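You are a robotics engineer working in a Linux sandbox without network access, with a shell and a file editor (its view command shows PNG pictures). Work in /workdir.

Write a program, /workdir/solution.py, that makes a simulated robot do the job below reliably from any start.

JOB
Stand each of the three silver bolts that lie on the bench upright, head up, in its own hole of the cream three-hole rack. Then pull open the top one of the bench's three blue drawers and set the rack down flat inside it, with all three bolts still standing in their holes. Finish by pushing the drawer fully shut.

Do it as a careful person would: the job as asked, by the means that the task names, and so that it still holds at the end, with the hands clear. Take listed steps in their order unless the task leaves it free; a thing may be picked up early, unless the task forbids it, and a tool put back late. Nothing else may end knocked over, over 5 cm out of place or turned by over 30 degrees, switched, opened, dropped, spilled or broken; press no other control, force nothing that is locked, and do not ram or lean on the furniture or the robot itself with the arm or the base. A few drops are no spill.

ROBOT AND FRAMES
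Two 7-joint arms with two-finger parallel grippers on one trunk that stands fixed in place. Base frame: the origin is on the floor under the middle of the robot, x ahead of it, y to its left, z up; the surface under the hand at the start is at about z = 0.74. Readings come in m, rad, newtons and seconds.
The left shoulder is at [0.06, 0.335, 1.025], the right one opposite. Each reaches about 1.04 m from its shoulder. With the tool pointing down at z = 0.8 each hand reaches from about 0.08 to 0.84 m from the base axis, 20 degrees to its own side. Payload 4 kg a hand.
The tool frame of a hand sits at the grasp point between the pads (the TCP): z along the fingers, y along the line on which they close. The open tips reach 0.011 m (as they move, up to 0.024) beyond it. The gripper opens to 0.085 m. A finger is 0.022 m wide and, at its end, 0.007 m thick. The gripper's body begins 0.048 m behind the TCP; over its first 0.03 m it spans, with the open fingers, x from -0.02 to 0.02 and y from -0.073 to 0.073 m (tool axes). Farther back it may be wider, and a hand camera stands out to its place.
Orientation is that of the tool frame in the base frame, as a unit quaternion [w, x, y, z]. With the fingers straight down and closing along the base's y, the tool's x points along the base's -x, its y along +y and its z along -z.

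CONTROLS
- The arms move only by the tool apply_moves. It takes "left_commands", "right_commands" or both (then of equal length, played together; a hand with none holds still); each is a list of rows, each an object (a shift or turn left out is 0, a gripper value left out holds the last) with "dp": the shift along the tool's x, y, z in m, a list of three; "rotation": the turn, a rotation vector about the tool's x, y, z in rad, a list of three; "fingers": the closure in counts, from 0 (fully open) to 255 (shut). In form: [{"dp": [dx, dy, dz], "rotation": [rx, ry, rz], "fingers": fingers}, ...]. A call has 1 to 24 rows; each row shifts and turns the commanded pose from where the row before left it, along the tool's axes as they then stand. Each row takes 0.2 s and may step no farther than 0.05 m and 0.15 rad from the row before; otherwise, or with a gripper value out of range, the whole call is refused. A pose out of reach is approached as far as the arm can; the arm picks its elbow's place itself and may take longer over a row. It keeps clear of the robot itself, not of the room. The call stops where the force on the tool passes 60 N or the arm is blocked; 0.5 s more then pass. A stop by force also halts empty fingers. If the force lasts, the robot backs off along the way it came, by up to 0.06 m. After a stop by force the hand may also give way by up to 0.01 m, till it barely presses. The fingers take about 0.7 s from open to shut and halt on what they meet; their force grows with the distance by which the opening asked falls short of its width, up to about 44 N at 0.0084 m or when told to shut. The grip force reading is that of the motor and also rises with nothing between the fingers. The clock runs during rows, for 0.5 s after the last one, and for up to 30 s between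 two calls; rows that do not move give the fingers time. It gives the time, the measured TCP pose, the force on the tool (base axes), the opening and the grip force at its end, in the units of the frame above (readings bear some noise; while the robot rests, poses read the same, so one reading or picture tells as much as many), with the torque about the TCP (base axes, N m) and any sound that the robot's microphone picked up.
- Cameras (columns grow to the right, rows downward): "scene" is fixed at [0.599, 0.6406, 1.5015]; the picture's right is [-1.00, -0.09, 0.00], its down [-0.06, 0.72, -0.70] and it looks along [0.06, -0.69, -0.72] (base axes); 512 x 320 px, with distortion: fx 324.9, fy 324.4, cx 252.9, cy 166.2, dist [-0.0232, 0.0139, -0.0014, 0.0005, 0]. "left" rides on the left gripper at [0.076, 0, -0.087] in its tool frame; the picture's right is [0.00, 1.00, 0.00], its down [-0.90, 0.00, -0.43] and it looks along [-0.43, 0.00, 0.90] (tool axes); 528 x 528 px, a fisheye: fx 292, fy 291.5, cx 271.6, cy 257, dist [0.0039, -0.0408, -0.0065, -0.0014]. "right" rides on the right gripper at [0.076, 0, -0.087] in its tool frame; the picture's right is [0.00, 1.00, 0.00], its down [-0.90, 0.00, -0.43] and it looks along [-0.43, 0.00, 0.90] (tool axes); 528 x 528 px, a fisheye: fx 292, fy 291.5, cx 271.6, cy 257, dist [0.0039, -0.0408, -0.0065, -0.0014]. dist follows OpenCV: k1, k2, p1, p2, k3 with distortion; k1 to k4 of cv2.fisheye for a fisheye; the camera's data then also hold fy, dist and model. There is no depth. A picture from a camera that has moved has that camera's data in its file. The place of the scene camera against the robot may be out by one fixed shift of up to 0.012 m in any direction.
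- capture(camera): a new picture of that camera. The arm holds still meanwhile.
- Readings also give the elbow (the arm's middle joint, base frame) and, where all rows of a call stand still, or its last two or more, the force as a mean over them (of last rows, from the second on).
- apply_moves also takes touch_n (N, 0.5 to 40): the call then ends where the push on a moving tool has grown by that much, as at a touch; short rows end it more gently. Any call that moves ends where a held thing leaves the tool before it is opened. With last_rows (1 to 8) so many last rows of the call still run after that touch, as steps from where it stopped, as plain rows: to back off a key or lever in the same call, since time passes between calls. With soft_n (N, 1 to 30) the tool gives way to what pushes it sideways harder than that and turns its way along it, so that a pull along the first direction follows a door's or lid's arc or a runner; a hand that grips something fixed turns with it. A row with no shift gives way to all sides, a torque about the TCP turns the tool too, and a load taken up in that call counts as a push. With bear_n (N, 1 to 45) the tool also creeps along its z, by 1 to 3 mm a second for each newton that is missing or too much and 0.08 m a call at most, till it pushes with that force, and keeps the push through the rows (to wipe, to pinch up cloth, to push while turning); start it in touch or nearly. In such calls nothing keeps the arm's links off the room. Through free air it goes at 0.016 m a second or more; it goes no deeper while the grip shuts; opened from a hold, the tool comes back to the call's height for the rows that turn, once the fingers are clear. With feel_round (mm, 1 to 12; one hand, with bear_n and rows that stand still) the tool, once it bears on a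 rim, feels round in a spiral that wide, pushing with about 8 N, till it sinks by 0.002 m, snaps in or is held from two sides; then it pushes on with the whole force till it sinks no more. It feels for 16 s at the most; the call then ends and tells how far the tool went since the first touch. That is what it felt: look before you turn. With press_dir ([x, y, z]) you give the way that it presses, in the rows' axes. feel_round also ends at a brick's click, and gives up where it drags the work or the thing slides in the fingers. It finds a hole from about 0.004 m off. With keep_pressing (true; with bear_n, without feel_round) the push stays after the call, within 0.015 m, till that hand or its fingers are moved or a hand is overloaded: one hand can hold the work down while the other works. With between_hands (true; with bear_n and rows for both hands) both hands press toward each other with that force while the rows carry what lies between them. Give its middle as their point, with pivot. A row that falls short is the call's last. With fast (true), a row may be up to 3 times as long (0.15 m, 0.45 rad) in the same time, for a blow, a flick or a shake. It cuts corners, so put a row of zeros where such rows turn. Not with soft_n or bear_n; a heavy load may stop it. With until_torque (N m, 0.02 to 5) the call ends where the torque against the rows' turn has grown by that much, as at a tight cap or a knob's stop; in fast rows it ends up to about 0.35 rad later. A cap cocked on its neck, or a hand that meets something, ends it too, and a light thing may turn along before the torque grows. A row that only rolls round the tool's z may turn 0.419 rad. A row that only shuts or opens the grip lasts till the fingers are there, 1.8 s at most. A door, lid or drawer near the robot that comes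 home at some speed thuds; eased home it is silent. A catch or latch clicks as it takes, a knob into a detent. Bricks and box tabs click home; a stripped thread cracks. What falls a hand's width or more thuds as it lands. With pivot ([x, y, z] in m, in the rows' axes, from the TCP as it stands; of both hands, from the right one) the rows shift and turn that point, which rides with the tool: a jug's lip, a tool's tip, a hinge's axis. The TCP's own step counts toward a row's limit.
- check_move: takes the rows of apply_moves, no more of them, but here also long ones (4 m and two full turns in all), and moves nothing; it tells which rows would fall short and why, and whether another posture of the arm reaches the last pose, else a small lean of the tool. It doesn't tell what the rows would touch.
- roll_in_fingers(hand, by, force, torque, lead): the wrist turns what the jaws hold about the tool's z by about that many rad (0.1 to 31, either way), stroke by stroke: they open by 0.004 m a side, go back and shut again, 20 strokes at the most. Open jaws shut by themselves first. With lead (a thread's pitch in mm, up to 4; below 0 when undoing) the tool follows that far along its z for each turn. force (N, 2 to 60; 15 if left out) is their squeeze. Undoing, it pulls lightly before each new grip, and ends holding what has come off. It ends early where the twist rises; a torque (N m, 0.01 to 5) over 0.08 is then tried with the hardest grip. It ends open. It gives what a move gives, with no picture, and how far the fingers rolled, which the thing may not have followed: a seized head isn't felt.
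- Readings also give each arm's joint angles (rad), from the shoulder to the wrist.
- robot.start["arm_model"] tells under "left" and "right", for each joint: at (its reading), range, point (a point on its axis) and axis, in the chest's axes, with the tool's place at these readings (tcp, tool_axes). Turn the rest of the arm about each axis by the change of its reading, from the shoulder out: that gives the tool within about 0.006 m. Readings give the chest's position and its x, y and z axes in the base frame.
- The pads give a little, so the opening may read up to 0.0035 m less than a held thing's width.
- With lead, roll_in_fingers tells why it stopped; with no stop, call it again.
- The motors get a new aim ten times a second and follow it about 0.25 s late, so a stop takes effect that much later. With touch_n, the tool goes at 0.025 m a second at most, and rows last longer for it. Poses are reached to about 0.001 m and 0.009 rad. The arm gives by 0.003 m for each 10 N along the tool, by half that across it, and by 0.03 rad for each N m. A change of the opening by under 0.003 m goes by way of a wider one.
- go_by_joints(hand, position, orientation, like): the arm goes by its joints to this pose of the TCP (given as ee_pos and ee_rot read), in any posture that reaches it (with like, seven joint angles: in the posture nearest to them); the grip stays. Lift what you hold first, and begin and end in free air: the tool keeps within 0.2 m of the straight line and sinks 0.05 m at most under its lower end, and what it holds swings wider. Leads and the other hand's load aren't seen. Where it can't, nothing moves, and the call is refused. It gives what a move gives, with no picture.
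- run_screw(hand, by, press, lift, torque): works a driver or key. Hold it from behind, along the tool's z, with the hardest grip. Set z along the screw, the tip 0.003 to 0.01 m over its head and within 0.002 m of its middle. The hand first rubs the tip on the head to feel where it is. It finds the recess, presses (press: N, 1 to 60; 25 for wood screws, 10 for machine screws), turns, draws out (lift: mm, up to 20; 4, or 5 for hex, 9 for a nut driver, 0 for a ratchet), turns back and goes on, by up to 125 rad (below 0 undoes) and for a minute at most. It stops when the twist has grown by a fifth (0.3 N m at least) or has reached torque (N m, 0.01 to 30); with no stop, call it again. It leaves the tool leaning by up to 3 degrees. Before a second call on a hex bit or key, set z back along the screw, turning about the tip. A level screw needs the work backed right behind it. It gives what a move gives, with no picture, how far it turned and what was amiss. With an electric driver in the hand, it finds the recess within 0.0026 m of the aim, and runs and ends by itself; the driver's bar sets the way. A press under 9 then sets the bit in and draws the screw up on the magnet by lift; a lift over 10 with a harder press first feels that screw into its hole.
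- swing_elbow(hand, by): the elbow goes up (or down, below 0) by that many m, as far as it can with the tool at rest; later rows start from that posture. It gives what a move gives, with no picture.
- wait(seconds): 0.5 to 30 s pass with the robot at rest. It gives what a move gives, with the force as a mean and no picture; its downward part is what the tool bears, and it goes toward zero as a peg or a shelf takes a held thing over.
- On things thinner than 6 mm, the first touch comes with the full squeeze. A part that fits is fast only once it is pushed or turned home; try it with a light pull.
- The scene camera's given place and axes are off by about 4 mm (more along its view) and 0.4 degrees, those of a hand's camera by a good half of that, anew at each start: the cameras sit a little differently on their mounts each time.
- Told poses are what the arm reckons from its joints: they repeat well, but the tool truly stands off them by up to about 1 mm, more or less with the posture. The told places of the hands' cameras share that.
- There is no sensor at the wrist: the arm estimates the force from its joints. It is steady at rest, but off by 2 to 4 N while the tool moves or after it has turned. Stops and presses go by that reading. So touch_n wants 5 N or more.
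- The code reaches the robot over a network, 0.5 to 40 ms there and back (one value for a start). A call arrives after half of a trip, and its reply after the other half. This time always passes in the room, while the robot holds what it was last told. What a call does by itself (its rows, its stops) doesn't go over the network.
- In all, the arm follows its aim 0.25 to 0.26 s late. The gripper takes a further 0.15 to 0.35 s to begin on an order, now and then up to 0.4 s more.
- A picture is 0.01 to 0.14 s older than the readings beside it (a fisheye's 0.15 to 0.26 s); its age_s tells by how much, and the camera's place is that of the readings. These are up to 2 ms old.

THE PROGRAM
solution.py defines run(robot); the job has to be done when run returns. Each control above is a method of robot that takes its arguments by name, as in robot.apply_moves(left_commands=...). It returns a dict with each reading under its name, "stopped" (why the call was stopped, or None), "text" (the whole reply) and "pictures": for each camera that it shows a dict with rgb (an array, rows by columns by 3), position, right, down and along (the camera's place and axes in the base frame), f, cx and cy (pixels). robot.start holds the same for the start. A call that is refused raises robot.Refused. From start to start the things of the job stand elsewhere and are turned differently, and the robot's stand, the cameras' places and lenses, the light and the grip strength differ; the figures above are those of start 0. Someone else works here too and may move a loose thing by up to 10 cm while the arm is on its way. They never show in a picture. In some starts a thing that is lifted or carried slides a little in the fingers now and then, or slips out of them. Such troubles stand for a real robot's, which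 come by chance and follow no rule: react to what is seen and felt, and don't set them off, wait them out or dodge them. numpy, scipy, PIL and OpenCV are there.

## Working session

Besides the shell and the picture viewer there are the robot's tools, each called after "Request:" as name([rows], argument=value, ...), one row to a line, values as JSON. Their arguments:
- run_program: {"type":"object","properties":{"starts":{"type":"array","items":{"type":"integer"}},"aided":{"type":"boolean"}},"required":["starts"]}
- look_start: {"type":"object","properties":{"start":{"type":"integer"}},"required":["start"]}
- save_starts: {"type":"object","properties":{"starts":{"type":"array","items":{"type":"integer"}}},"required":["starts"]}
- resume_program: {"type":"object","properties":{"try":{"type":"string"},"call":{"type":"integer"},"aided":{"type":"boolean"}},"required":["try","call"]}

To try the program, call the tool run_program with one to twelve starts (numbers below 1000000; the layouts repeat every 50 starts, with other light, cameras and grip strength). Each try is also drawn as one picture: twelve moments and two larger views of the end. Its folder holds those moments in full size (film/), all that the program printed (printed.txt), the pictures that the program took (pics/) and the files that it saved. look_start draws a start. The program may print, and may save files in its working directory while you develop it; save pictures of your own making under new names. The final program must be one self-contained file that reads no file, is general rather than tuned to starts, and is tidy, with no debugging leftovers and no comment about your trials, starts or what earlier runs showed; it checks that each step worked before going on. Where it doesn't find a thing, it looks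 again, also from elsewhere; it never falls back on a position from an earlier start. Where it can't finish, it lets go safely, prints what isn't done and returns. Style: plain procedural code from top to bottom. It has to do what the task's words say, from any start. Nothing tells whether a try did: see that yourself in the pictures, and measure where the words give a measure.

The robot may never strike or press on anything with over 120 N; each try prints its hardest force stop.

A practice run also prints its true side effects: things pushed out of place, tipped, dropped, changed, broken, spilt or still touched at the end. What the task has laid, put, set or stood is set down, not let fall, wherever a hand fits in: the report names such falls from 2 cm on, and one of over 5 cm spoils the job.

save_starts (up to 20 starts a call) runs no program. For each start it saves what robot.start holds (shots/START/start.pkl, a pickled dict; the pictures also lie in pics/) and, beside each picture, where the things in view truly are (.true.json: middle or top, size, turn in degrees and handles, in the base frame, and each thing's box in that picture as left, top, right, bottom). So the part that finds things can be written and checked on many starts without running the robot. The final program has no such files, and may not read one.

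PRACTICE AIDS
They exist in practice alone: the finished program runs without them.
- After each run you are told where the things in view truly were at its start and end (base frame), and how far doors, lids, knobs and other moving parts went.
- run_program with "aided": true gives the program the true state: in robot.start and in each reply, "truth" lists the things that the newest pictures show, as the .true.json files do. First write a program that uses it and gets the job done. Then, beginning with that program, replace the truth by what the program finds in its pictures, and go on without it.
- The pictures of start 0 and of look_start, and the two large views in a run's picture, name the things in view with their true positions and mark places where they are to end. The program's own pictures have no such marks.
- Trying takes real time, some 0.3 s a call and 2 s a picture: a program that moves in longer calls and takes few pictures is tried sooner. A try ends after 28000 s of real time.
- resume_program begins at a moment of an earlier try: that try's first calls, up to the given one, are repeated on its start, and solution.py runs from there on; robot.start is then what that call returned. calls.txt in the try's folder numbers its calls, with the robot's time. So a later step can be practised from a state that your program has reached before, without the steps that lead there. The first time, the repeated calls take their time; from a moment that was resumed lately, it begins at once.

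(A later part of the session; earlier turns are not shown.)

View /workdir/tmp/m.png

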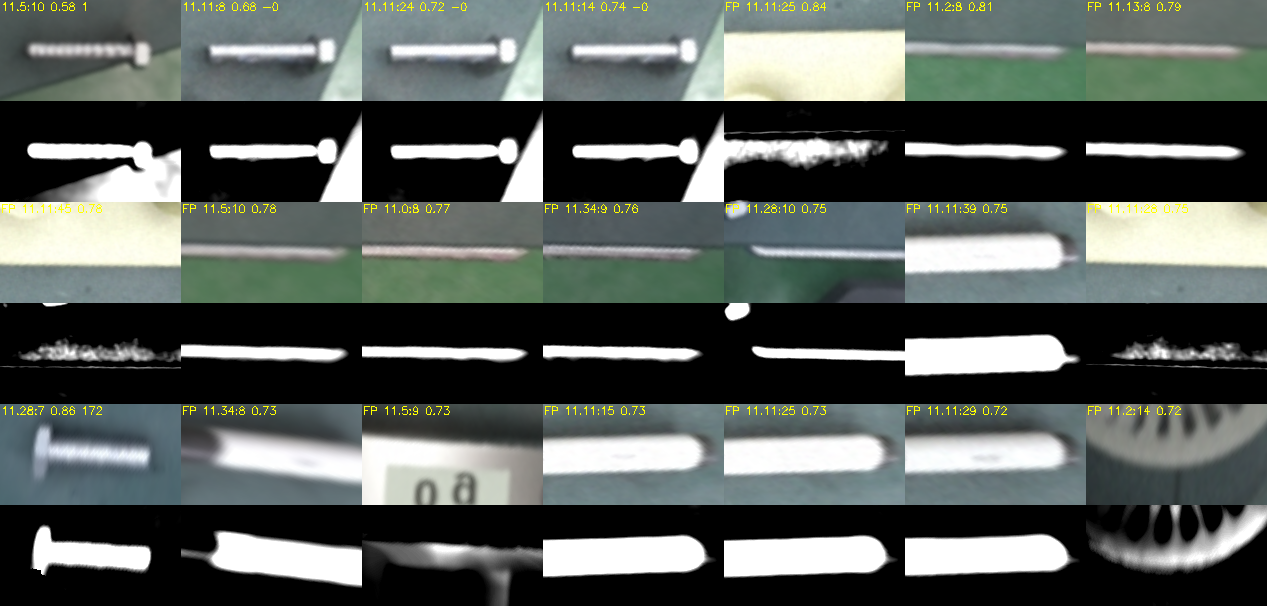

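```bash
cd /workdir && wc -l src/*.py && cat src/a_head.py src/b_hand.py src/c_cam.py
```

```text
  104 src/a_head.py
   30 src/b_hand.py
  154 src/c_cam.py
  119 src/d_rack.py
  142 src/e_bolt.py
  190 src/f_plan.py
  126 src/g_move.py
  624 src/h_task.py
   98 src/z_debug.py
 1587 total
"""Stand three bolts in the rack, put the rack in the top drawer and shut the drawer.

A hand's pose is the vector (x, y, z, heading, pitch, lean). With pitch and lean at zero the
fingers point down and the hand's camera faces the heading; pitch swings the fingers toward the
heading and lean swings them sideways. A thing's place is the vector (x, y, z, yaw); that of a
lying bolt has the slope of its axis as a fifth entry.
"""
import itertools
from types import SimpleNamespace

import cv2
import numpy as np
from scipy.optimize import least_squares
from scipy.spatial.transform import Rotation

HANDS = ("left", "right")
UP = np.array([0.0, 0.0, 1.0])

# The arm and the hand.
UPPER_ARM, FOREARM, HAND_LENGTH, EASY_REACH, WIDE_OPEN = 0.4208, 0.3143, 0.3095, 0.7, 0.0853

# The bench, measured from the middle of the shut top drawer's handle: x into the bench, y along it.
BENCH_Z, BENCH_EDGE, BENCH_STRIP, FREE_AIR = 0.74, 0.03, 0.305, 0.94
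FRONT_X, FRONT_BACK, FRONT_HALF, FRONT_TOP = 0.04, 0.058, 0.243, 0.697
HANDLE_Z, HANDLE_HALF, HANDLE_WIDTH = 0.645, 0.08, 0.012
DRAWER_FLOOR, DRAWER_HALF, DRAWER_WALL, DRAWER_PULL = 0.567, 0.222, 0.675, 0.26

# The rack, from the middle of its foot with x along its length, and a bolt, with x toward its head.
PLATE = np.array([0.125, 0.045, 0.008])
HOLES_X, HOLE_RADIUS, BOSS_RADIUS, BOSS_TOP = (-0.085, 0.0, 0.085), 0.0075, 0.019, 0.04
BOLT_HALF, BOLT_NECK, SHANK_WIDTH, HEAD_WIDTH = 0.0285, 0.0215, 0.010, 0.017

# How far the fingers open to come at or leave a thing, and from how high above it the hand comes down.
RACK_OPENING, HANDLE_OPENING, RELEASE_OPENING = 0.054, 0.032, 0.028
RACK_RISE, BOLT_RISE = 0.075, 0.06

# Straight pieces of the outline of one half of the open gripper, in mm in the tool frame.
GRIPPER_OUTLINE = (
    ((6.0, 42.6, 11.3), (-6.5, 42.6, 11.3)), ((-11.0, 42.8, 7.5), (-11.0, 42.7, -21.4)),
    ((11.0, 43.8, 8.0), (11.0, 47.7, 8.2)), ((14.0, 31.1, -46.7), (14.0, 22.2, -57.1)),
    ((7.0, 61.2, -30.7), (7.0, 66.7, -32.7)), ((13.5, 71.7, -45.7), (13.5, 69.3, -64.1)),
    ((11.0, 9.5, -48.7), (11.0, 14.5, -48.7)), ((11.0, 1.5, -50.3), (11.0, 7.2, -48.8)))


# ---------------------------------------------------------------- geometry

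def unit(v):
    return v / np.linalg.norm(v, axis=-1, keepdims=True)


def wrap(angle, period=2 * np.pi):
    return (angle + period / 2) % period - period / 2


def bearing(v):
    return np.arctan2(v[1], v[0])


def turn(rotvec):
    return cv2.Rodrigues(np.asarray(rotvec, float))[0]


def turn_between(first, second):
    """The rotation vector, in the first frame's axes, that takes it to the second."""
    return Rotation.from_matrix(first.T @ second).as_rotvec()


def to_base(place, points):
    return np.asarray(points, float) @ turn(UP * place[3]).T + place[:3]


def to_local(place, points):
    return (np.asarray(points, float) - place[:3]) @ turn(UP * place[3])


def axes_of(pose):
    return turn(UP * pose[3]) @ turn([0, -pose[4], 0]) @ turn([np.pi + pose[5], 0, 0])


def pose_of(point, axes):
    return np.r_[point, bearing(axes[:, 0]), np.arcsin(np.clip(axes[2, 0], -1, 1)),
                 np.arctan2(-axes[2, 1], -axes[2, 2])]


def shifted(pose, by):
    return np.r_[pose[:3] + by, pose[3:]]


def backed(pose, distance):
    return shifted(pose, -distance * axes_of(pose)[:, 2])


def grid(xs, ys, z):
    """Points of a level plane, indexed [x, y]."""
    return np.stack(np.broadcast_arrays(np.asarray(xs)[:, None], np.asarray(ys)[None, :], z), -1)


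def span(half, step):
    return np.arange(-round(half / step), round(half / step) + 1) * step


def ring(radius, count=16):
    angles = np.arange(count) * 2 * np.pi / count
    return radius * np.c_[np.cos(angles), np.sin(angles), np.zeros(count)]


# ---------------------------------------------------------------- the hand's shape

def tip_reach(opening):
    """How far the finger tips reach beyond the TCP; they swing on an arc."""
    return np.sqrt(0.057 ** 2 - (opening / 2 - 0.0065) ** 2) - 0.033


def hand_balls(opening):
    """Balls (x, y, z, radius) in the tool frame that fill the fingers, the hand and the wrist."""
    half, tip = opening / 2, tip_reach(opening)
    balls = [(0, 0, z, 0.042) for z in (-0.13, -0.165)] + [(0, 0, z, 0.048) for z in (-0.21, -0.26, -0.31)]
    balls += [(0.082, 0, -0.102, 0.022), (0.055, 0, -0.12, 0.012)]
    for side in (-1, 1):
        for x in (-1, 1):
            balls += [(0.008 * x, side * (half + 0.0035), tip - 0.0035, 0.0035),
                      (0.005 * x, side * (half + 0.007), tip - 0.013, 0.007),
                      (0.005 * x, side * (half + 0.007), tip - 0.028, 0.007),
                      (0.009 * x, side * (half + 0.008), tip - 0.046, 0.008),
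                      (0.007 * x, side * (half + 0.026), tip - 0.05, 0.009)]
        balls += [(0, side * (half / 2 + 0.038), -0.05, 0.014), (0, side * 0.057, -0.078, 0.016),
                  (0, side * 0.016, -0.068, 0.021), (-0.04, side * 0.008, -0.1, 0.018),
                  (-0.04, side * 0.008, -0.112, 0.018), (0.058, side * 0.03, -0.156, 0.02)]
    return np.array(balls)


def balls_at(pose, balls):
    """Balls that ride with the tool, in the base frame."""
    return np.c_[balls[:, :3] @ axes_of(pose).T + pose[:3], balls[:, 3]]


# ---------------------------------------------------------------- pictures

def project(view, points):
    """The pixels (column, row) at which a view shows points of the base frame."""
    x, y, z = np.moveaxis((np.asarray(points) - view.eye) @ view.axes, -1, 0)
    k = view.dist
    if view.fisheye:
        radius = np.hypot(x, y) + 1e-12
        angle = np.arctan2(radius, z)
        square = np.minimum(angle, 1.2) ** 2
        scale = angle * (1 + square * (k[0] + square * (k[1] + square * (k[2] + square * k[3])))) / radius
        u, v = x * scale, y * scale
    else:
        x, y = (np.where(z > 0.01, c / np.maximum(z, 0.01), 9) for c in (x, y))
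        square = x * x + y * y
        scale = 1 + np.polyval([k[4], k[1], k[0], 0], np.minimum(square, 2))
        u = x * scale + 2 * k[2] * x * y + k[3] * (square + 2 * x * x)
        v = y * scale + 2 * k[3] * x * y + k[2] * (square + 2 * y * y)
    return np.stack([u, v], -1) * view.focal + view.centre


def pixels(image, uv):
    """An image's values at a table of pixel positions; zero outside it."""
    return cv2.remap(np.asarray(image, np.float32), np.clip(uv, -9, 9999).astype(np.float32), None, cv2.INTER_LINEAR)


def sample(view, image, points):
    return pixels(image, project(view, points))


def mounted(view, mount):
    """A hand's view with its camera at a mount: a place and a rotation vector in the tool frame."""
    axes = axes_of(view.pose)
    return SimpleNamespace(**{**vars(view), "eye": view.pose[:3] + axes @ mount[:3], "axes": axes @ turn(mount[3:])})


def hide(view, balls):
    """The view's mask of clear pixels without those that some balls in the base frame cover."""
    clear = view.clear.copy()
    sizes = view.focal[0] * balls[:, 3] / np.linalg.norm(balls[:, :3] - view.eye, axis=1)
    for (u, v), size in zip(project(view, balls[:, :3]), sizes):
        cv2.circle(clear, (int(u), int(v)), int(size), 0, -1)
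    return clear


def make_view(w, camera, picture):
    """A picture with its camera's data and a mask of the pixels that show the room."""
    view = SimpleNamespace(
        camera=camera, rgb=picture["rgb"].astype(np.float32), eye=np.array(picture["position"]),
        axes=np.array([picture["right"], picture["down"], picture["along"]]).T,
        focal=np.array([picture["f"], picture.get("fy", picture["f"])]),
        centre=np.array([picture["cx"], picture["cy"]]),
        dist=np.array(picture.get("dist", np.zeros(5))), fisheye=picture.get("model") == "fisheye")
    rows, columns = np.indices(view.rgb.shape[:2])
    view.clear = np.ones(rows.shape, np.float32)
    if camera in HANDS:
        view.pose = hand_pose(w, camera)
        axes = axes_of(view.pose)
        told = np.r_[(view.eye - view.pose[:3]) @ axes, turn_between(axes, view.axes)]
        view = mounted(view, w.mount.setdefault(camera, told))
        view.clear[np.hypot(columns - view.centre[0], rows - view.centre[1]) > view.focal[0]] = 0
        balls = hand_balls(w.now[camera + "_opening"]) + (0, 0, 0, 0.004)
        view.clear = hide(view, balls_at(view.pose, balls[balls[:, 2] > -0.09]))
    return view


def ramp(value, low, high):
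    return np.clip((value - low) / (high - low), 0, 1)


def creaminess(view):
    r, g, b = np.moveaxis(cv2.GaussianBlur(view.rgb, (0, 0), 0.8) + 1, -1, 0)
    return (ramp(r, 100, 135) * ramp((np.minimum(r, g) - b) / r, 0.015, 0.06) * ramp(b / r, 0.45, 0.58)
            * ramp(r / g, 0.86, 0.93))


def blueness(view):
    r, g, b = np.moveaxis(cv2.GaussianBlur(view.rgb, (0, 0), 0.8) + 4, -1, 0)
    return ramp((b - r) / (b + r), 0.08, 0.18) * ramp((b - g) / (b + g), 0.02, 0.08)


def mean_under(image, shape, clear=None, least=0.6):
    """For every cell of a map, the mean of its clear cells under a shape laid on that cell."""
    kernel = (shape / shape.sum()).astype(np.float32)
    if clear is None:
        return cv2.filter2D(image, -1, kernel, borderType=cv2.BORDER_CONSTANT)
    return mean_under(image * clear, shape) / np.maximum(mean_under(clear, shape), least)


def turned_patch(half, step, yaw):
    """The coordinates of a square patch of map cells, along and across a yaw."""
    local = to_local(np.r_[0, 0, 0, yaw], grid(span(half, step), span(half, step), 0))
    return local[..., 0], local[..., 1]


def peak(score):
    return np.unravel_index(score.argmax(), score.shape)


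def along(segments, count):
    """Points spread over line segments, and the direction of the segment at each."""
    segments = np.asarray(segments, float)
    points = np.linspace(segments[:, 0], segments[:, 1], count, axis=1)
    return points.reshape(-1, 3), np.repeat(unit(segments[:, 1] - segments[:, 0]), count, axis=0)


def fit_edges(view, image, model, start, spread, reaches, contrast):
    """Adjust a model's parameters until its edges lie on those of the image.

    model(parameters, step) gives the pixels of the edge points, each moved by step along its edge.
    A grey image must be brighter to the left of an edge; in a colour image any change counts.
    Returns the parameters and which of the points ended on an edge.
    """
    values = np.array(start, float)
    for reach in reaches:
        uv = model(values, 0)
        tangent = unit(model(values, 1e-4) - uv)
        normal = tangent[:, ::-1] * [-1, 1]
        offsets = span(reach + 1, 0.25)
        lines = uv[:, None] + offsets[:, None] * normal[:, None]
        profile = np.mean([pixels(image, lines + k * tangent[:, None]) for k in (-1, 0, 1)], axis=0)
        drop = profile[:, :-8] - profile[:, 8:]
        if drop.ndim == 3:
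            drop = np.linalg.norm(drop, axis=-1)
        else:
            drop *= pixels(view.clear, lines[:, 4:-4])
        best = drop.argmax(axis=1)
        good = (drop.max(axis=1) > contrast) & (best > 0) & (best < drop.shape[1] - 1)
        found = uv + offsets[best + 4, None] * normal
        fit = least_squares(
            lambda x: np.r_[((model(x, 0) - found) * normal).sum(axis=1) * good, 0.3 * (x - start) / spread],
            values, loss="cauchy", f_scale=reach / 5, x_scale=spread)
        values = fit.x
    return values, good & (np.abs(fit.fun[:len(good)]) < 1.3)


def calibrate(w, view):
    """Find how a hand's camera sits on its mount from the outline of that hand's open gripper."""
    half = np.array(GRIPPER_OUTLINE) / 1000
    points, tangents = along(np.concatenate([half, half * [1, -1, 1]]), 7)
    axes = axes_of(view.pose)
    points, tangents = points @ axes.T + view.pose[:3], tangents @ axes.T
    image = cv2.GaussianBlur(view.rgb, (0, 0), 0.7)
    edges = np.sqrt(sum((cv2.Sobel(image, -1, k, 1 - k) ** 2).sum(axis=-1) for k in (0, 1))) / 8
    edges = cv2.GaussianBlur(edges / (cv2.GaussianBlur(edges, (0, 0), 4) + 2), (0, 0), 1)
    shifts = list(itertools.product(span(0.007, 0.0007), span(0.007, 0.0007), span(0.012, 0.001))) @ view.axes.T
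    shift = shifts[sample(view, edges, points - shifts[:, None]).mean(axis=1).argmax()]
    mount, on_edge = fit_edges(
        view, image, lambda x, step: project(mounted(view, x), points + step * tangents),
        shifted(w.mount[view.camera], shift @ axes), np.full(6, 0.004), (3, 2), 8)
    if on_edge.mean() > w.mount_quality[view.camera]:
        w.mount[view.camera], w.mount_quality[view.camera] = mount, on_edge.mean()
```

```bash
cd /workdir && cat src/d_rack.py src/e_bolt.py
```

```text
# ---------------------------------------------------------------- finding the rack and the drawer

def hole_tops(rack):
    return to_base(rack, [(x, 0, BOSS_TOP) for x in HOLES_X])


def rack_edges(view, rack, holes):
    """The rack's edges that a view can show, in the rack's frame: points, directions and kinds.

    The kinds are 0 for the plate's long sides, 1 for its ends and 2 for the rims of the given holes.
    """
    eye = to_local(rack, view.eye)
    corners = np.array([(-1, -1, 0), (1, -1, 0), (1, 1, 0), (-1, 1, 0), (-1, -1, 0)]) * (PLATE - 0.0004)
    parts = []
    for side in range(4):
        points, tangents = along([corners[side:side + 2]], 14 if side % 2 else 30)
        facing = (eye - points[0]) @ np.cross(tangents[0], UP) > 0
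        points[:, 2] = 0.0006 if facing else PLATE[2] - 0.0004
        sight = points + (eye - points) * np.linspace(0, BOSS_TOP / max(eye[2], 0.05), 12)[:, None, None]
        gaps = [np.hypot(sight[..., 0] - x, sight[..., 1]).min(axis=0) for x in HOLES_X]
        shown = np.min(gaps, axis=0) > BOSS_RADIUS + 0.002
        shown[[0, -1]] = False
        parts.append((points[shown], tangents[shown], np.full(shown.sum(), side % 2)))
    for hole in holes:
        parts.append((ring(HOLE_RADIUS) + (HOLES_X[hole], 0, BOSS_TOP), np.cross(ring(1), UP), np.full(16, 2)))
    points, tangents, kinds = (np.concatenate(part) for part in zip(*parts))
    shown = sample(view, view.clear, to_base(rack, points)[None])[0] > 0.9
    return points[shown], tangents[shown], kinds[shown]


def fit_rack(view, guess, holes=()):
    """The rack's exact place near a guess and the share of its outline found there, or None."""
    r, g, b = np.moveaxis(cv2.GaussianBlur(view.rgb, (0, 0), 0.7), -1, 0)
    image = r - 0.6 * b if guess[2] > FRONT_TOP else 0.4 * r + 0.9 * g - 1.2 * b
    wide = np.clip(0.012 * view.focal[0] / np.linalg.norm(guess[:3] - view.eye), 4, 16)
    place = guess
    for reaches, rims in (((wide, wide / 2), ()), ((3, 2), holes)):
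        points, tangents, kinds = rack_edges(view, place, rims)
        if (kinds == 0).sum() < 12 or (kinds > 0).sum() < 4:
            return None
        place, on_edge = fit_edges(
            view, image, lambda x, step: project(view, to_base(x, points + step * tangents)),
            place, np.array([0.05, 0.05, 1e-5, 0.3]), reaches, 12)
        place[2] = guess[2]
    share = min(on_edge[kinds == 0].mean(), on_edge[kinds > 0].mean())
    return (place, share) if share > 0.55 else None


def spot_rack(views, around, half):
    """The likeliest rough places of the rack within a square about a point, best first."""
    step = 0.01 if half > 0.4 else 0.005
    points = grid(around[0] + span(half, step), around[1] + span(half, step), around[2] + 0.012)
    maps = [(sample(view, creaminess(view), points), sample(view, view.clear, points)) for view in views]
    yaws = np.arange(36) * np.pi / 36
    scores = []
    for yaw in yaws:
        x, y = np.abs(turned_patch(0.17, step, yaw))
        out = np.maximum(x - PLATE[0], y - PLATE[1])
        scores.append(sum(np.maximum(mean_under(cream, out < 0, clear)
                                     - mean_under(cream, (out > 0) & (out < 0.025), clear, 0.3), 0)
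                          for cream, clear in maps))
    scores, places = np.array(scores), []
    while len(places) < 4 and scores.max() > 0.3:
        k, i, j = peak(scores)
        places.append(np.r_[points[i, j, :2], around[2], yaws[k]])
        scores[:, np.linalg.norm(points - points[i, j], axis=-1) < 0.06] = 0
    return places


def find_rack(views, around, half, holes=()):
    """The rack's place by the view that shows it best, or None."""
    for guess in spot_rack(views, around, half):
        fits = [(fit[1] + 0.3 * view.fisheye, fit[0]) for view in views if (fit := fit_rack(view, guess, holes))]
        if fits:
            return max(fits, key=lambda fit: fit[0])[1]
    return None


def spot_drawer(views, rack):
    """The rough place of the top drawer's handle, from an upright blue face below the rack, or None."""
    step = 0.0125
    floor = grid(rack[0] + span(0.85, step), rack[1] + span(0.85, step), 0)
    maps = []
    for view in views:
        blue = blueness(view) * view.clear
        over, *under = (sample(view, blue, floor + UP * (FRONT_TOP - d)) for d in (-0.04, 0.02, 0.1, 0.2, 0.3, 0.4))
        maps.append((np.mean(under, axis=0) * (0.4 + 0.6 * under[0]) * (1 - over), np.mean(under, axis=0)))
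    best, place = 0.4, None
    for yaw in bearing(rack) + span(2.0, 0.05):
        axes = turn(UP * yaw)
        x, y = np.abs(turned_patch(0.31, step, yaw))
        line, total = ramp(x, step, 0), 0
        for view, (face, blue) in zip(views, maps):
            score = (mean_under(face, line * (y < FRONT_HALF))
                     - 0.5 * mean_under(blue, line * (y > FRONT_HALF) * (y < 0.3)))
            total = total + np.maximum(score, 0) * ramp((floor - view.eye) @ axes[:, 0], 0.02, 0.15)
        behind, beside, _ = np.moveaxis((rack[:3] - floor) @ axes, -1, 0)
        total = total * ((behind > 0) & (behind < 0.4) & (np.abs(beside) < 0.55) & (floor @ axes[:, 0] > 0.25))
        if total.max() > best:
            best, place = total.max(), np.r_[floor[peak(total)] - FRONT_X * axes[:, 0], yaw]
    return place


def fit_drawer(view, guess, shut):
    """The exact place of the top handle near a guess, or None. A shut drawer's sides help too."""
    r, g, b = np.moveaxis(cv2.GaussianBlur(view.rgb, (0, 0), 1.0) + 10, -1, 0)
    bar = np.array([(0, -0.8 * HANDLE_HALF, HANDLE_Z), (0, 0.8 * HANDLE_HALF, HANDLE_Z)])
    over = unit(np.cross((0, 1, 0), to_local(guess, view.eye) - bar.mean(axis=0))) * HANDLE_WIDTH / 2
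    low = FRONT_TOP - (0.3 if shut else 0.13)
    side = np.array([(FRONT_X, FRONT_HALF, FRONT_TOP - 0.03), (FRONT_X, FRONT_HALF, low)])
    points, tangents = along([bar[::-1] + over, bar - over, side, side[::-1] * (1, -1, 1)], 16)
    place, on_edge = fit_edges(
        view, 100 * (2 * b - r - g) / (2 * b + r + g),
        lambda x, step: project(view, to_base(x, points + step * tangents)),
        guess, np.array([0.1, 0.1, 1e-5, 0.3]), (28, 14, 6, 3), 2)
    on_edge = on_edge.reshape(4, -1)
    return place * (1, 1, 0, 1) if on_edge[:2].mean() > 0.3 and on_edge[2:].mean() > 0.2 else None


# ---------------------------------------------------------------- finding the bolts

def covered_by(view, solids):
    """A mask of the pixels that convex solids, each given by points on it, cover."""
    mask = np.zeros(view.clear.shape, np.uint8)
    for points in solids:
        cv2.fillConvexPoly(mask, cv2.convexHull(np.round(project(view, points)).astype(np.int32)), 1)
    return mask > 0


def rack_mask(view, rack, margin):
    """The pixels that show the rack, made larger by a margin."""
    xs, ys = np.linspace(-1, 1, 11) * (PLATE[0] + margin), np.array([-1, 1]) * (PLATE[1] + margin)
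    solids = [list(itertools.product(xs[k:k + 2], ys, (0, PLATE[2]))) for k in range(10)]
    solids += [np.vstack([ring(BOSS_RADIUS + margin) + (x, 0, z) for z in (0, BOSS_TOP)]) for x in HOLES_X]
    return covered_by(view, [to_base(rack, points) for points in solids])


def yellowness(rgb):
    return 1 - 2 * (rgb[..., 2] + 20) / (rgb[..., 0] + rgb[..., 1] + 40)


def steel_map(w, view, points, step):
    """How much each point of a grid looks like steel: brighter than the bench, or less yellow than the rack."""
    rgb = sample(view, cv2.GaussianBlur(view.rgb, (0, 0), 0.7), points)
    clear, inner, outer = (sample(view, mask, points) > 0.5 for mask in (
        view.clear, rack_mask(view, w.rack, -0.0015), rack_mask(view, w.rack, 0.0025)))
    ground = clear & ~outer & (to_local(w.bench, points)[..., 0] > BENCH_EDGE)
    if not ground.any():
        return np.zeros(clear.shape, np.float32), clear
    red = np.where(ground, rgb[..., 0], np.median(rgb[ground, 0])).astype(np.uint8)
    steel = ramp((rgb[..., 0] + 10) / (cv2.medianBlur(red, 2 * round(0.02 / step) + 1) + 10.0), 1.06, 1.45)
    if (inner & clear).sum() > 100:
        plain = ramp(yellowness(rgb) / np.median(yellowness(rgb[inner & clear])), 0.75, 0.45)
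        steel = np.where(inner, plain, np.where(outer, steel * plain, steel))
    return (steel * clear).astype(np.float32), clear


def lying(w, point, yaw):
    """The place, with the slope of its axis, in which a bolt comes to rest on the bench or the rack's plate."""
    xs = np.linspace(-BOLT_HALF, BOLT_NECK, 11)
    on_rack = to_local(w.rack, to_base(np.r_[point[:3], yaw], np.outer(xs, (1, 0, 0))))
    zs = BENCH_Z + PLATE[2] * (np.abs(on_rack[:, :2]) < PLATE[:2] - 0.001).all(axis=1) + SHANK_WIDTH / 2
    zs[-1] += (HEAD_WIDTH - SHANK_WIDTH) / 2
    lines = [np.polyfit(xs[[i, j]], zs[[i, j]], 1) for i in range(7) for j in range(7, 11)]
    slope, height = max(lines, key=lambda line: np.polyval(line, xs[6:8].mean()))
    return np.r_[point[:2], height, yaw, slope]


def spot_bolts(w, view, around, half):
    """Rough places, either way round, of streaks of steel that are as long and as wide as a bolt."""
    step = 0.0015
    points = grid(around[0] + span(half, step), around[1] + span(half, step), BENCH_Z + 0.008)
    steel, clear = steel_map(w, view, points, step)
    yaws, scores = np.arange(18) * np.pi / 18, []
    for yaw in yaws:
        x, y = turned_patch(0.048, step, yaw)
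        inside = [(np.abs(x - middle) < 0.008) & (np.abs(y) < 0.003) for middle in (-0.017, 0, 0.017)]
        sides = [(np.abs(x) < 0.018) & (np.abs(y - side) < 0.0025) for side in (-0.011, 0.011)]
        ends = [(np.abs(x - end) < 0.003) & (np.abs(y) < 0.005) for end in (-0.038, 0.038)]
        inside, sides, ends = ([mean_under(steel, shape) for shape in shapes] for shapes in (inside, sides, ends))
        scores.append(np.min(inside, axis=0) - 0.7 * sum(sides) - 0.4 * sum(ends))
    depth = to_local(w.bench, points)[..., 0]
    scores, places = np.array(scores) * ((depth > BENCH_EDGE) & (depth < 0.45)), []
    while len(places) < 8 and scores.max() > 0.25:
        k, i, j = peak(scores)
        places.append(np.r_[points[i, j], yaws[k]])
        x, y, _ = np.abs(np.moveaxis(to_local(places[-1], points), -1, 0))
        scores[:, (x < 0.035) & (y < 0.009)] = 0
    return places


def fit_bolt(w, view, guess):
    """The exact place of a bolt near a guess, and how well its shape matches there (1 at best)."""
    step, shine = 0.0008, 0.002
    patch = grid(span(0.055, step), span(0.035, step), shine)
    patch[..., 2] += guess[4] * patch[..., 0]
    steel, clear = steel_map(w, view, to_base(guess, patch), step)
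    near = (np.abs(patch[..., 0]) < 0.041) & (np.abs(patch[..., 1]) < 0.014)
    steel, clear, patch = cv2.GaussianBlur(steel, (0, 0), 1)[near], clear[near], patch[near]
    eye = to_local(guess, view.eye)

    def shape(values):
        *shift, yaw, shank_half, head_half, head_aside, strength = values
        x, y, _ = to_local(np.r_[shift, 0, yaw], patch).T
        shank = np.max([-BOLT_HALF - x, x - BOLT_NECK - 0.003, np.abs(y) - shank_half], axis=0)
        x = x + 2 * shine * eye[0] / eye[2]
        head = np.max([BOLT_NECK - x, x - BOLT_HALF, np.abs(y - head_aside) - head_half], axis=0)
        return strength * ramp(np.minimum(shank, head), 0.0015, -0.0015)

    high = np.array([0.012, 0.008, 0.35, 0.0062, 0.012, 0.004, 1.1])
    low = np.r_[-high[:3], 0.0025, 0.0068, -0.004, 0.4]
    fit = least_squares(lambda values: shape(values) - steel, (low + high) / 2, bounds=(low, high),
                        x_scale=high - low, max_nfev=20)
    match = 1 - (fit.fun ** 2).sum() / (shape(fit.x) ** 2).sum() - 2 * (1 - clear.mean())
    return lying(w, to_base(guess, (*fit.x[:2], 0)), guess[3] + fit.x[2]), match


def rated_bolts(w, view, around, half):
    """All that may be a lying bolt within a square about a point, as (match, place)."""
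    for spot in spot_bolts(w, view, around, half):
        ray = spot[:3] - view.eye
        point = spot[:3] + ray * (lying(w, spot, spot[3])[2] - spot[2]) / ray[2]
        bolt, match = max((fit_bolt(w, view, lying(w, point, spot[3] + flip)) for flip in (0, np.pi)),
                          key=lambda fit: fit[1])
        colour = sample(view, view.rgb, to_base(bolt, grid(span(0.02, 0.002), [0], 0.002))).mean(axis=(0, 1))
        if yellowness(colour) < 0.3 and to_local(w.bench, bolt[:3])[0] > BENCH_EDGE:
            yield match, bolt


def find_bolts(w, view, around, half, least):
    """The lying bolts near a point whose shape matches at least so well, best first."""
    rated = sorted(rated_bolts(w, view, around, half), key=lambda entry: -entry[0])
    return [bolt for match, bolt in rated if match > least]


def standing_bolts(view, rack):
    """For each hole, whether a steel head stands over it and spoils its round outline; None if it is out of sight."""
    rgb, filled = cv2.GaussianBlur(view.rgb, (0, 0), 0.8), []
    plate = np.median(rgb[rack_mask(view, rack, -0.002) & (view.clear > 0)], axis=0)
    plain = ramp(yellowness(rgb) / yellowness(plate), 0.75, 0.45)
    patch = grid(span(0.02, 0.001), span(0.02, 0.001), 0)
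    radius = np.linalg.norm(patch, axis=-1)
    disc = patch[radius < 0.0165][None]
    empty = ramp(np.linalg.norm(disc[0], axis=1), HOLE_RADIUS - 0.002, HOLE_RADIUS + 0.002)
    for top in hole_tops(rack):
        head = top + UP * (PLATE[2] + 2 * BOLT_HALF - BOSS_TOP)
        steel = mean_under(sample(view, plain, patch + head), radius < 0.007)[radius < 0.011].max()
        likeness = max(np.corrcoef(sample(view, rgb[..., 2], disc + top + shift)[0], empty)[0, 1]
                       for shift in patch[radius < 0.0016])
        STAT.append((steel, likeness, unit(view.eye - top)[2]))
        shown = (unit(view.eye - top)[2] > 0.7
                 and min(sample(view, view.clear, disc + point).mean() for point in (top, head)) > 0.9)
        filled.append(bool(steel > 0.5 and likeness < 0.93) if shown else None)
    return filled
STAT = []


def see_held_bolt(view, held):
    return held
```

```bash
cd /workdir && cat src/f_plan.py src/g_move.py
```

```text
# ---------------------------------------------------------------- room for the hand and the arm

def block(place, xs, ys, zs, rounding=0.0):
    """An upright box (middle, yaw, half sizes, rounding) from its bounds in a thing's frame."""
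    bounds = np.array([xs, ys, zs], float)
    return np.r_[to_base(place, bounds.mean(axis=1)), place[3], np.ptp(bounds, axis=1) / 2, rounding]


def rack_blocks(w):
    plate = block(w.rack, (-PLATE[0], PLATE[0]), (-PLATE[1], PLATE[1]), (0, PLATE[2]), 0.002)
    bosses = [block(w.rack, (x, x), (0, 0), (0, BOSS_TOP), BOSS_RADIUS + 0.002) for x in HOLES_X]
    bolts = [block(w.rack, (x, x), (0, 0), (0, PLATE[2] + 2 * BOLT_HALF + 0.003), 0.018)
             for x, filled in zip(HOLES_X, w.filled) if filled]
    return [plate] + bosses + bolts


def obstacles(w, without=None):
    """Boxes round all that the hands must keep off. The back of the bench counts as full of things."""
    if w.bench is None:
        return np.array([block(np.zeros(4), (-2, 2), (-2, 2), (0, BENCH_Z + 0.1))])
    strip = BENCH_STRIP
    if without is not None:
        strip = max(strip, to_local(w.bench, without[:3])[0] + 0.045)
    whole, wide = (-1.6, 1.6), (-FRONT_HALF, FRONT_HALF)
    drawer = np.r_[to_base(w.bench, (-w.pulled, 0, 0)), w.bench[3]]
    boxes = [block(w.bench, (BENCH_EDGE, 1), whole, (FRONT_TOP, BENCH_Z), 0.004),
             block(w.bench, (strip, 1), whole, (BENCH_Z, BENCH_Z + 0.042)),
             block(w.bench, (BENCH_STRIP + 0.16, 1), whole, (BENCH_Z, BENCH_Z + 0.12)),
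             block(w.bench, (FRONT_X, 1), whole, (0, FRONT_TOP)),
             block(w.bench, (-0.01, 1), wide, (0, DRAWER_FLOOR - 0.05)),
             block(drawer, (FRONT_X, FRONT_BACK), wide, (DRAWER_FLOOR, FRONT_TOP + 0.004), 0.004),
             block(drawer, (FRONT_X, 1), wide, (DRAWER_FLOOR - 0.02, DRAWER_FLOOR)),
             block(drawer, (0, 0), (-HANDLE_HALF, HANDLE_HALF), (HANDLE_Z - 0.005, HANDLE_Z + 0.005), 0.005)]
    boxes += [block(drawer, (FRONT_BACK, 1), (y, y), (DRAWER_FLOOR, DRAWER_WALL + 0.004), 0.006)
              for y in (-DRAWER_HALF, DRAWER_HALF)]
    boxes += [block(bolt, (-BOLT_NECK, BOLT_NECK), (0, 0), (-0.005, 0.01), 0.011)
              for bolt in w.bolts if bolt is not without]
    return np.array(boxes + ([] if w.rack is without else rack_blocks(w)))


def gap_to(boxes, balls):
    """The least distance between any ball and any box."""
    dx, dy, dz = np.moveaxis(balls[:, None, :3] - boxes[:, :3], -1, 0)
    cos, sin = np.cos(boxes[:, 3]), np.sin(boxes[:, 3])
    x, y, z = (np.maximum(np.abs(d) - boxes[:, 4 + k], 0)
               for k, d in enumerate((dx * cos + dy * sin, dy * cos - dx * sin, dz)))
    return (np.hypot(np.maximum(np.hypot(x, y) - boxes[:, 7], 0), z) - balls[:, 3:]).min()


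def clearance(boxes, balls, poses):
    """The least distance from the boxes of balls that ride with the tool through some poses."""
    return gap_to(boxes, np.vstack([balls_at(pose, balls) for pose in poses]))


def arm_at(w, hand, angles):
    """The TCP, the tool's axes, and a point on and the direction of each joint's axis."""
    model = w.arm[hand]
    axes, origin, points, directions = np.eye(3), w.chest, np.empty((7, 3)), np.empty((7, 3))
    for k in range(7):
        points[k], directions[k] = axes @ model["point"][k] + origin, axes @ model["axis"][k]
        axes = axes @ turn(model["axis"][k] * (angles[k] - model["at"][k]))
        origin = points[k] - axes @ model["point"][k]
    return axes @ model["tcp"] + origin, axes @ model["tool_axes"].T, points, directions


def shoulder(w, hand):
    return w.chest + w.arm[hand]["point"][0] * (1, 1, 0)


def outward(w, hand, point):
    return bearing(point[:3] - shoulder(w, hand))


def hands_by_distance(w, point):
    return sorted(HANDS, key=lambda hand: np.linalg.norm(point[:3] - shoulder(w, hand)))


def to_wrist(w, hand, pose):
    return backed(pose, HAND_LENGTH)[:3] - shoulder(w, hand)


def in_reach(w, hand, *poses):
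    return all(0.29 < np.linalg.norm(to_wrist(w, hand, pose)) < UPPER_ARM + FOREARM - 0.01 for pose in poses)


def eased(w, hand, pose):
    """The pose moved level, toward or away from the shoulder, until the arm is neither stretched nor folded."""
    wrist = to_wrist(w, hand, pose)
    level = np.linalg.norm(wrist[:2])
    wanted = np.clip(level, 0.36, np.sqrt(max(EASY_REACH ** 2 - wrist[2] ** 2, 0.16)))
    return shifted(pose, wrist * (1, 1, 0) * (wanted / level - 1))


def path_through(poses, step=0.045):
    """The poses with as many others between them as it takes for each step to fit into one row."""
    path = [poses[0]]
    for pose in poses[1:]:
        start = path[-1]
        change = np.r_[pose[:3] - start[:3], wrap(pose[3:] - start[3:])]
        swing = np.hypot(abs(change[3]) + abs(change[5]), change[4])
        count = int(np.ceil(max(np.linalg.norm(change[:3]) / step, swing / 0.14)))
        path += [start + change * (k + 1) / count for k in range(count)]
    return path


def slack_along(w, hand, angles, poses, needed):
    """How far (in rad) the arm stays from its limits if it follows poses by the least joint motion."""
    limits, room = w.arm[hand]["range"], obstacles(w)
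    trunk = np.array([block(np.zeros(4), (-0.09, 0.16), (-0.46, 0.46), (0.675, 0.74)),
                      block(np.zeros(4), (-0.06, -0.06), (0, 0), (0, 2), 0.035)]
                     + [block(np.r_[shoulder(w, h), 0], (0, 0), (0, 0), (-0.3, 0.05), 0.05) for h in HANDS])
    angles, slack = np.array(angles, float), np.inf
    for pose in path_through(poses):
        wanted = axes_of(pose)
        for _ in range(8):
            tcp, axes, points, directions = arm_at(w, hand, angles)
            error = np.r_[pose[:3] - tcp, np.cross(axes.T, wanted.T).sum(axis=0) / 2]
            if np.abs(error).max() < 0.001:
                break
            jacobian = np.c_[np.cross(directions, tcp - points), directions]
            angles += jacobian @ np.linalg.solve(jacobian.T @ jacobian + 1e-4 * np.eye(6), error)
        else:
            return -1
        links = np.c_[[points[3], (points[3] + points[4]) / 2, points[4], points[5], points[6], tcp], np.full(6, 0.05)]
        slack = min(slack, (angles - limits[:, 0]).min(), (limits[:, 1] - angles).min(),
                    10 * gap_to(trunk, links) - 0.3, 10 * gap_to(room, links[:3]) - 0.1)
        if slack < needed:
            break
    return slack


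def postures(w, hand, pose):
    """Joint angles that give a pose, with the elbow at several places in the upper half of its circle."""
    mirror = np.diag([1, 1 if hand == "left" else -1, 1])
    wrist, tool = mirror @ to_wrist(w, hand, pose), mirror @ axes_of(pose) @ mirror @ turn(UP * np.pi)
    length, ahead = np.linalg.norm(wrist), unit(wrist)
    raised = np.arccos(min((UPPER_ARM ** 2 + length ** 2 - FOREARM ** 2) / (2 * UPPER_ARM * length), 0.9999))
    for swivel in (0.01, -0.4, 0.4, -0.8, 0.8, -1.15):
        upper = turn(ahead * swivel) @ turn(unit(np.cross(ahead, UP)) * raised) @ ahead
        arm = np.r_[bearing(upper), np.arccos(upper[2])]
        axes = Rotation.from_euler("ZY", arm).as_matrix()
        lower = axes.T @ unit(wrist - UPPER_ARM * upper)
        elbow = np.r_[bearing(lower), np.arccos(lower[2])]
        axes = axes @ Rotation.from_euler("ZY", elbow).as_matrix()
        joints = Rotation.from_matrix(axes.T @ tool).as_euler("ZYZ")
        for last in (joints, wrap(joints * (1, -1, 1) + (np.pi, 0, np.pi))):
            if abs(last[0]) < 2.2:
                yield np.r_[arm * (-1, 1), elbow, last]


def overhead(w, hand, pose):
    """A pose in free air above the given one."""
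    return eased(w, hand, shifted(pose, UP * max(FREE_AIR - pose[2], 0)))


def fresh_start(w, hand, poses):
    """The best posture overhead from which the arm can come down and follow the poses, or None."""
    if not in_reach(w, hand, *poses):
        return None
    top, best, choice = overhead(w, hand, poses[0]), 0.18, None
    for angles in postures(w, hand, top):
        slack = slack_along(w, hand, angles, [top, *poses], best)
        if slack > best:
            best, choice = slack + 0.05, angles
        if best > 0.45:
            break
    return choice


def routes(w, hand, start, goal, balls, boxes):
    """Ways from one pose to another, each as low as it can be while it keeps the balls off the boxes."""
    change = np.r_[goal[:3] - start[:3], wrap(goal[3:] - start[3:])]
    ends = clearance(boxes, balls, [start, goal])
    turns = [change[3]] + [change[3] - np.sign(change[3]) * 2 * np.pi] * int(abs(change[3]) > 1)
    timings = [[(0.5, 0.5, 0.5)]]
    if np.abs(change[4:]).max() > 0.3:
        timings += [[(0.25, 0.5, 0), (0.5, 1, 0)], [(0.5, 0, 1), (0.75, 0.5, 1)]]
    for change[3], timing in itertools.product(turns, timings):
        between = [start + change * np.repeat(shares, (3, 1, 2)) for shares in timing]
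        if np.abs(change).max() < 0.15:
            between = []
        for height in np.arange(min(start[2], goal[2]), max(start[2], goal[2], FREE_AIR) + 0.02, 0.02):
            way = [shifted(pose, UP * max(height - pose[2], 0)) for pose in (start, *between, goal)]
            way[1:-1] = [eased(w, hand, pose) for pose in way[1:-1]]
            if clearance(boxes, balls, path_through(way, 0.015)) > min(0.02, ends - 0.002 + 0.1 * len(between)):
                if clearance(boxes, balls, path_through([start, *way, goal], 0.015)) > min(ends - 0.002, 0.005):
                    yield way + [goal]
                break


# ---------------------------------------------------------------- moving

def hand_pose(w, hand):
    return pose_of(w.now[hand + "_ee_pos"], Rotation.from_quat(np.roll(w.now[hand + "_ee_rot"], -1)).as_matrix())


def is_at(w, hand, pose, tolerance=0.006):
    now = hand_pose(w, hand)
    return (np.linalg.norm(now[:3] - pose[:3]) < tolerance
            and np.linalg.norm(turn_between(axes_of(now), axes_of(pose))) < 0.05)


def move(w, hand, poses, step=0.045, **guard):
    """Move the hand straight through some poses. Tells whether it arrived without being stopped."""
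    path = path_through([hand_pose(w, hand), *poses], step)
    rows = [{"dp": (axes_of(a).T @ (b[:3] - a[:3])).tolist(),
             "rotation": turn_between(axes_of(a), axes_of(b)).tolist()} for a, b in zip(path, path[1:])]
    for first in range(0, len(rows), 24):
        w.now.update(w.robot.apply_moves(**{hand + "_commands": rows[first:first + 24]}, **guard))
        if w.now["stopped"] or not is_at(w, hand, path[min(first + 24, len(rows))], 0.008):
            return False
    return True


def move_exactly(w, hand, pose):
    for _ in range(3):
        if not is_at(w, hand, pose, 0.0008) and not move(w, hand, [pose], 0.025):
            return False
    return True


def set_fingers(w, hand, opening):
    """Open or shut the fingers; returns the opening that they come to."""
    if abs(w.now[hand + "_opening"] - opening) > 0.002:
        counts = int(np.clip(round(255 * (1 - opening / WIDE_OPEN)), 0, 255))
        w.now.update(w.robot.apply_moves(**{hand + "_commands": [{"fingers": counts}]}))
    return w.now[hand + "_opening"]


def holds(w, hand, width):
    return -0.004 < w.now[hand + "_opening"] - width < 0.003


def best_route(w, hand, poses, balls, boxes, needed):
    """The way to the first pose that leaves the arm most slack for the others, or None."""
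    start, angles = hand_pose(w, hand), w.now[hand + "_joint angles"]
    needed, choice = min(needed, slack_along(w, hand, angles, [start], 0) - 0.03), None
    for way in routes(w, hand, start, poses[0], balls, boxes):
        slack = slack_along(w, hand, angles, [start, *way, *poses[1:]], needed)
        if slack > max(needed, 0):
            needed, choice = slack + 0.1, way
        if needed > 0.35:
            break
    return choice


def change_posture(w, hand, poses):
    """Reach the first pose by way of free air, in a fresh posture that suits the others."""
    angles = fresh_start(w, hand, poses)
    if angles is None:
        return False
    now, top = hand_pose(w, hand), overhead(w, hand, poses[0])
    move(w, hand, [shifted(now, UP * np.clip(FREE_AIR - 0.08 - now[2], 0, 1)), overhead(w, hand, now)])
    if w.now["stopped"]:
        return False
    easy = rest_pose(w, hand, 0.0)
    for stations in ([(top, angles)], [(easy, next(postures(w, hand, easy))), (top, angles)]):
        try:
            for pose, like in stations:
                w.now.update(w.robot.go_by_joints(
                    hand=hand, position=pose[:3].tolist(), like=like.tolist(),
                    orientation=np.roll(Rotation.from_matrix(axes_of(pose)).as_quat(), 1).tolist()))
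        except w.robot.Refused:
            continue
        return not w.now["stopped"] and move(w, hand, [poses[0]])
    return False


def travel(w, hand, poses):
    """Bring an empty hand to the first pose, in a posture from which it can follow the others."""
    way = best_route(w, hand, poses, hand_balls(w.now[hand + "_opening"]), obstacles(w), 0.22)
    return bool(way and move(w, hand, way)) or change_posture(w, hand, poses)


def rest_pose(w, hand, aside):
    heading = aside if hand == "left" else -aside
    return np.r_[shoulder(w, hand) + turn(UP * heading) @ (0.48, 0, -0.02), heading, 0.2, 0]


def park(w, hand):
    if hand not in w.parked and travel(w, hand, [rest_pose(w, hand, 0.95)]):
        w.parked.add(hand)


def approach(w, hand, poses, opening):
    """Clear the other arm away and bring this hand, opened as given, to the first of the poses."""
    park(w, HANDS[hand == "left"])
    w.parked.discard(hand)
    set_fingers(w, hand, opening)
    return travel(w, hand, poses)


def picture(w, camera):
    """A view from a camera, taken once the arms have come to rest."""
    w.now.update(w.robot.wait(seconds=0.6))
    view = make_view(w, camera, w.robot.capture(camera=camera)["pictures"][camera])
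    if camera in HANDS and w.mount_quality[camera] < 0.93 and w.now[camera + "_opening"] > WIDE_OPEN - 0.0005:
        calibrate(w, view)
        view = mounted(view, w.mount[camera])
    return view


def look_at(w, hand, target, distance, slope=0.15, heading=None):
    """A view of a point from a hand's camera, at a slope from straight above, as nearly as reach and room allow."""
    heading = outward(w, hand, target) if heading is None else heading
    boxes, balls, options = obstacles(w), hand_balls(WIDE_OPEN), []
    for off, more, farther in itertools.product(span(1.2, 0.4), span(0.35, 0.07), (0, 0.04, 0.08, 0.16)):
        pose = backed(np.r_[target[:3], heading + off, slope + more, 0], distance + farther) + (0, 0, 0, 0, 0.1, 0)
        pose = shifted(pose, -axes_of(pose) @ w.mount[hand][:3])
        easy = eased(w, hand, pose)
        cost = (0.1 + slope) * abs(off) + abs(more) + 3 * farther + 10 * np.linalg.norm(easy - pose)
        options.append((cost + 100 * (clearance(boxes, balls, [easy]) < 0.025), easy))
    approach(w, hand, [min(options, key=lambda option: option[0])[1]], WIDE_OPEN)
    return picture(w, hand)
```

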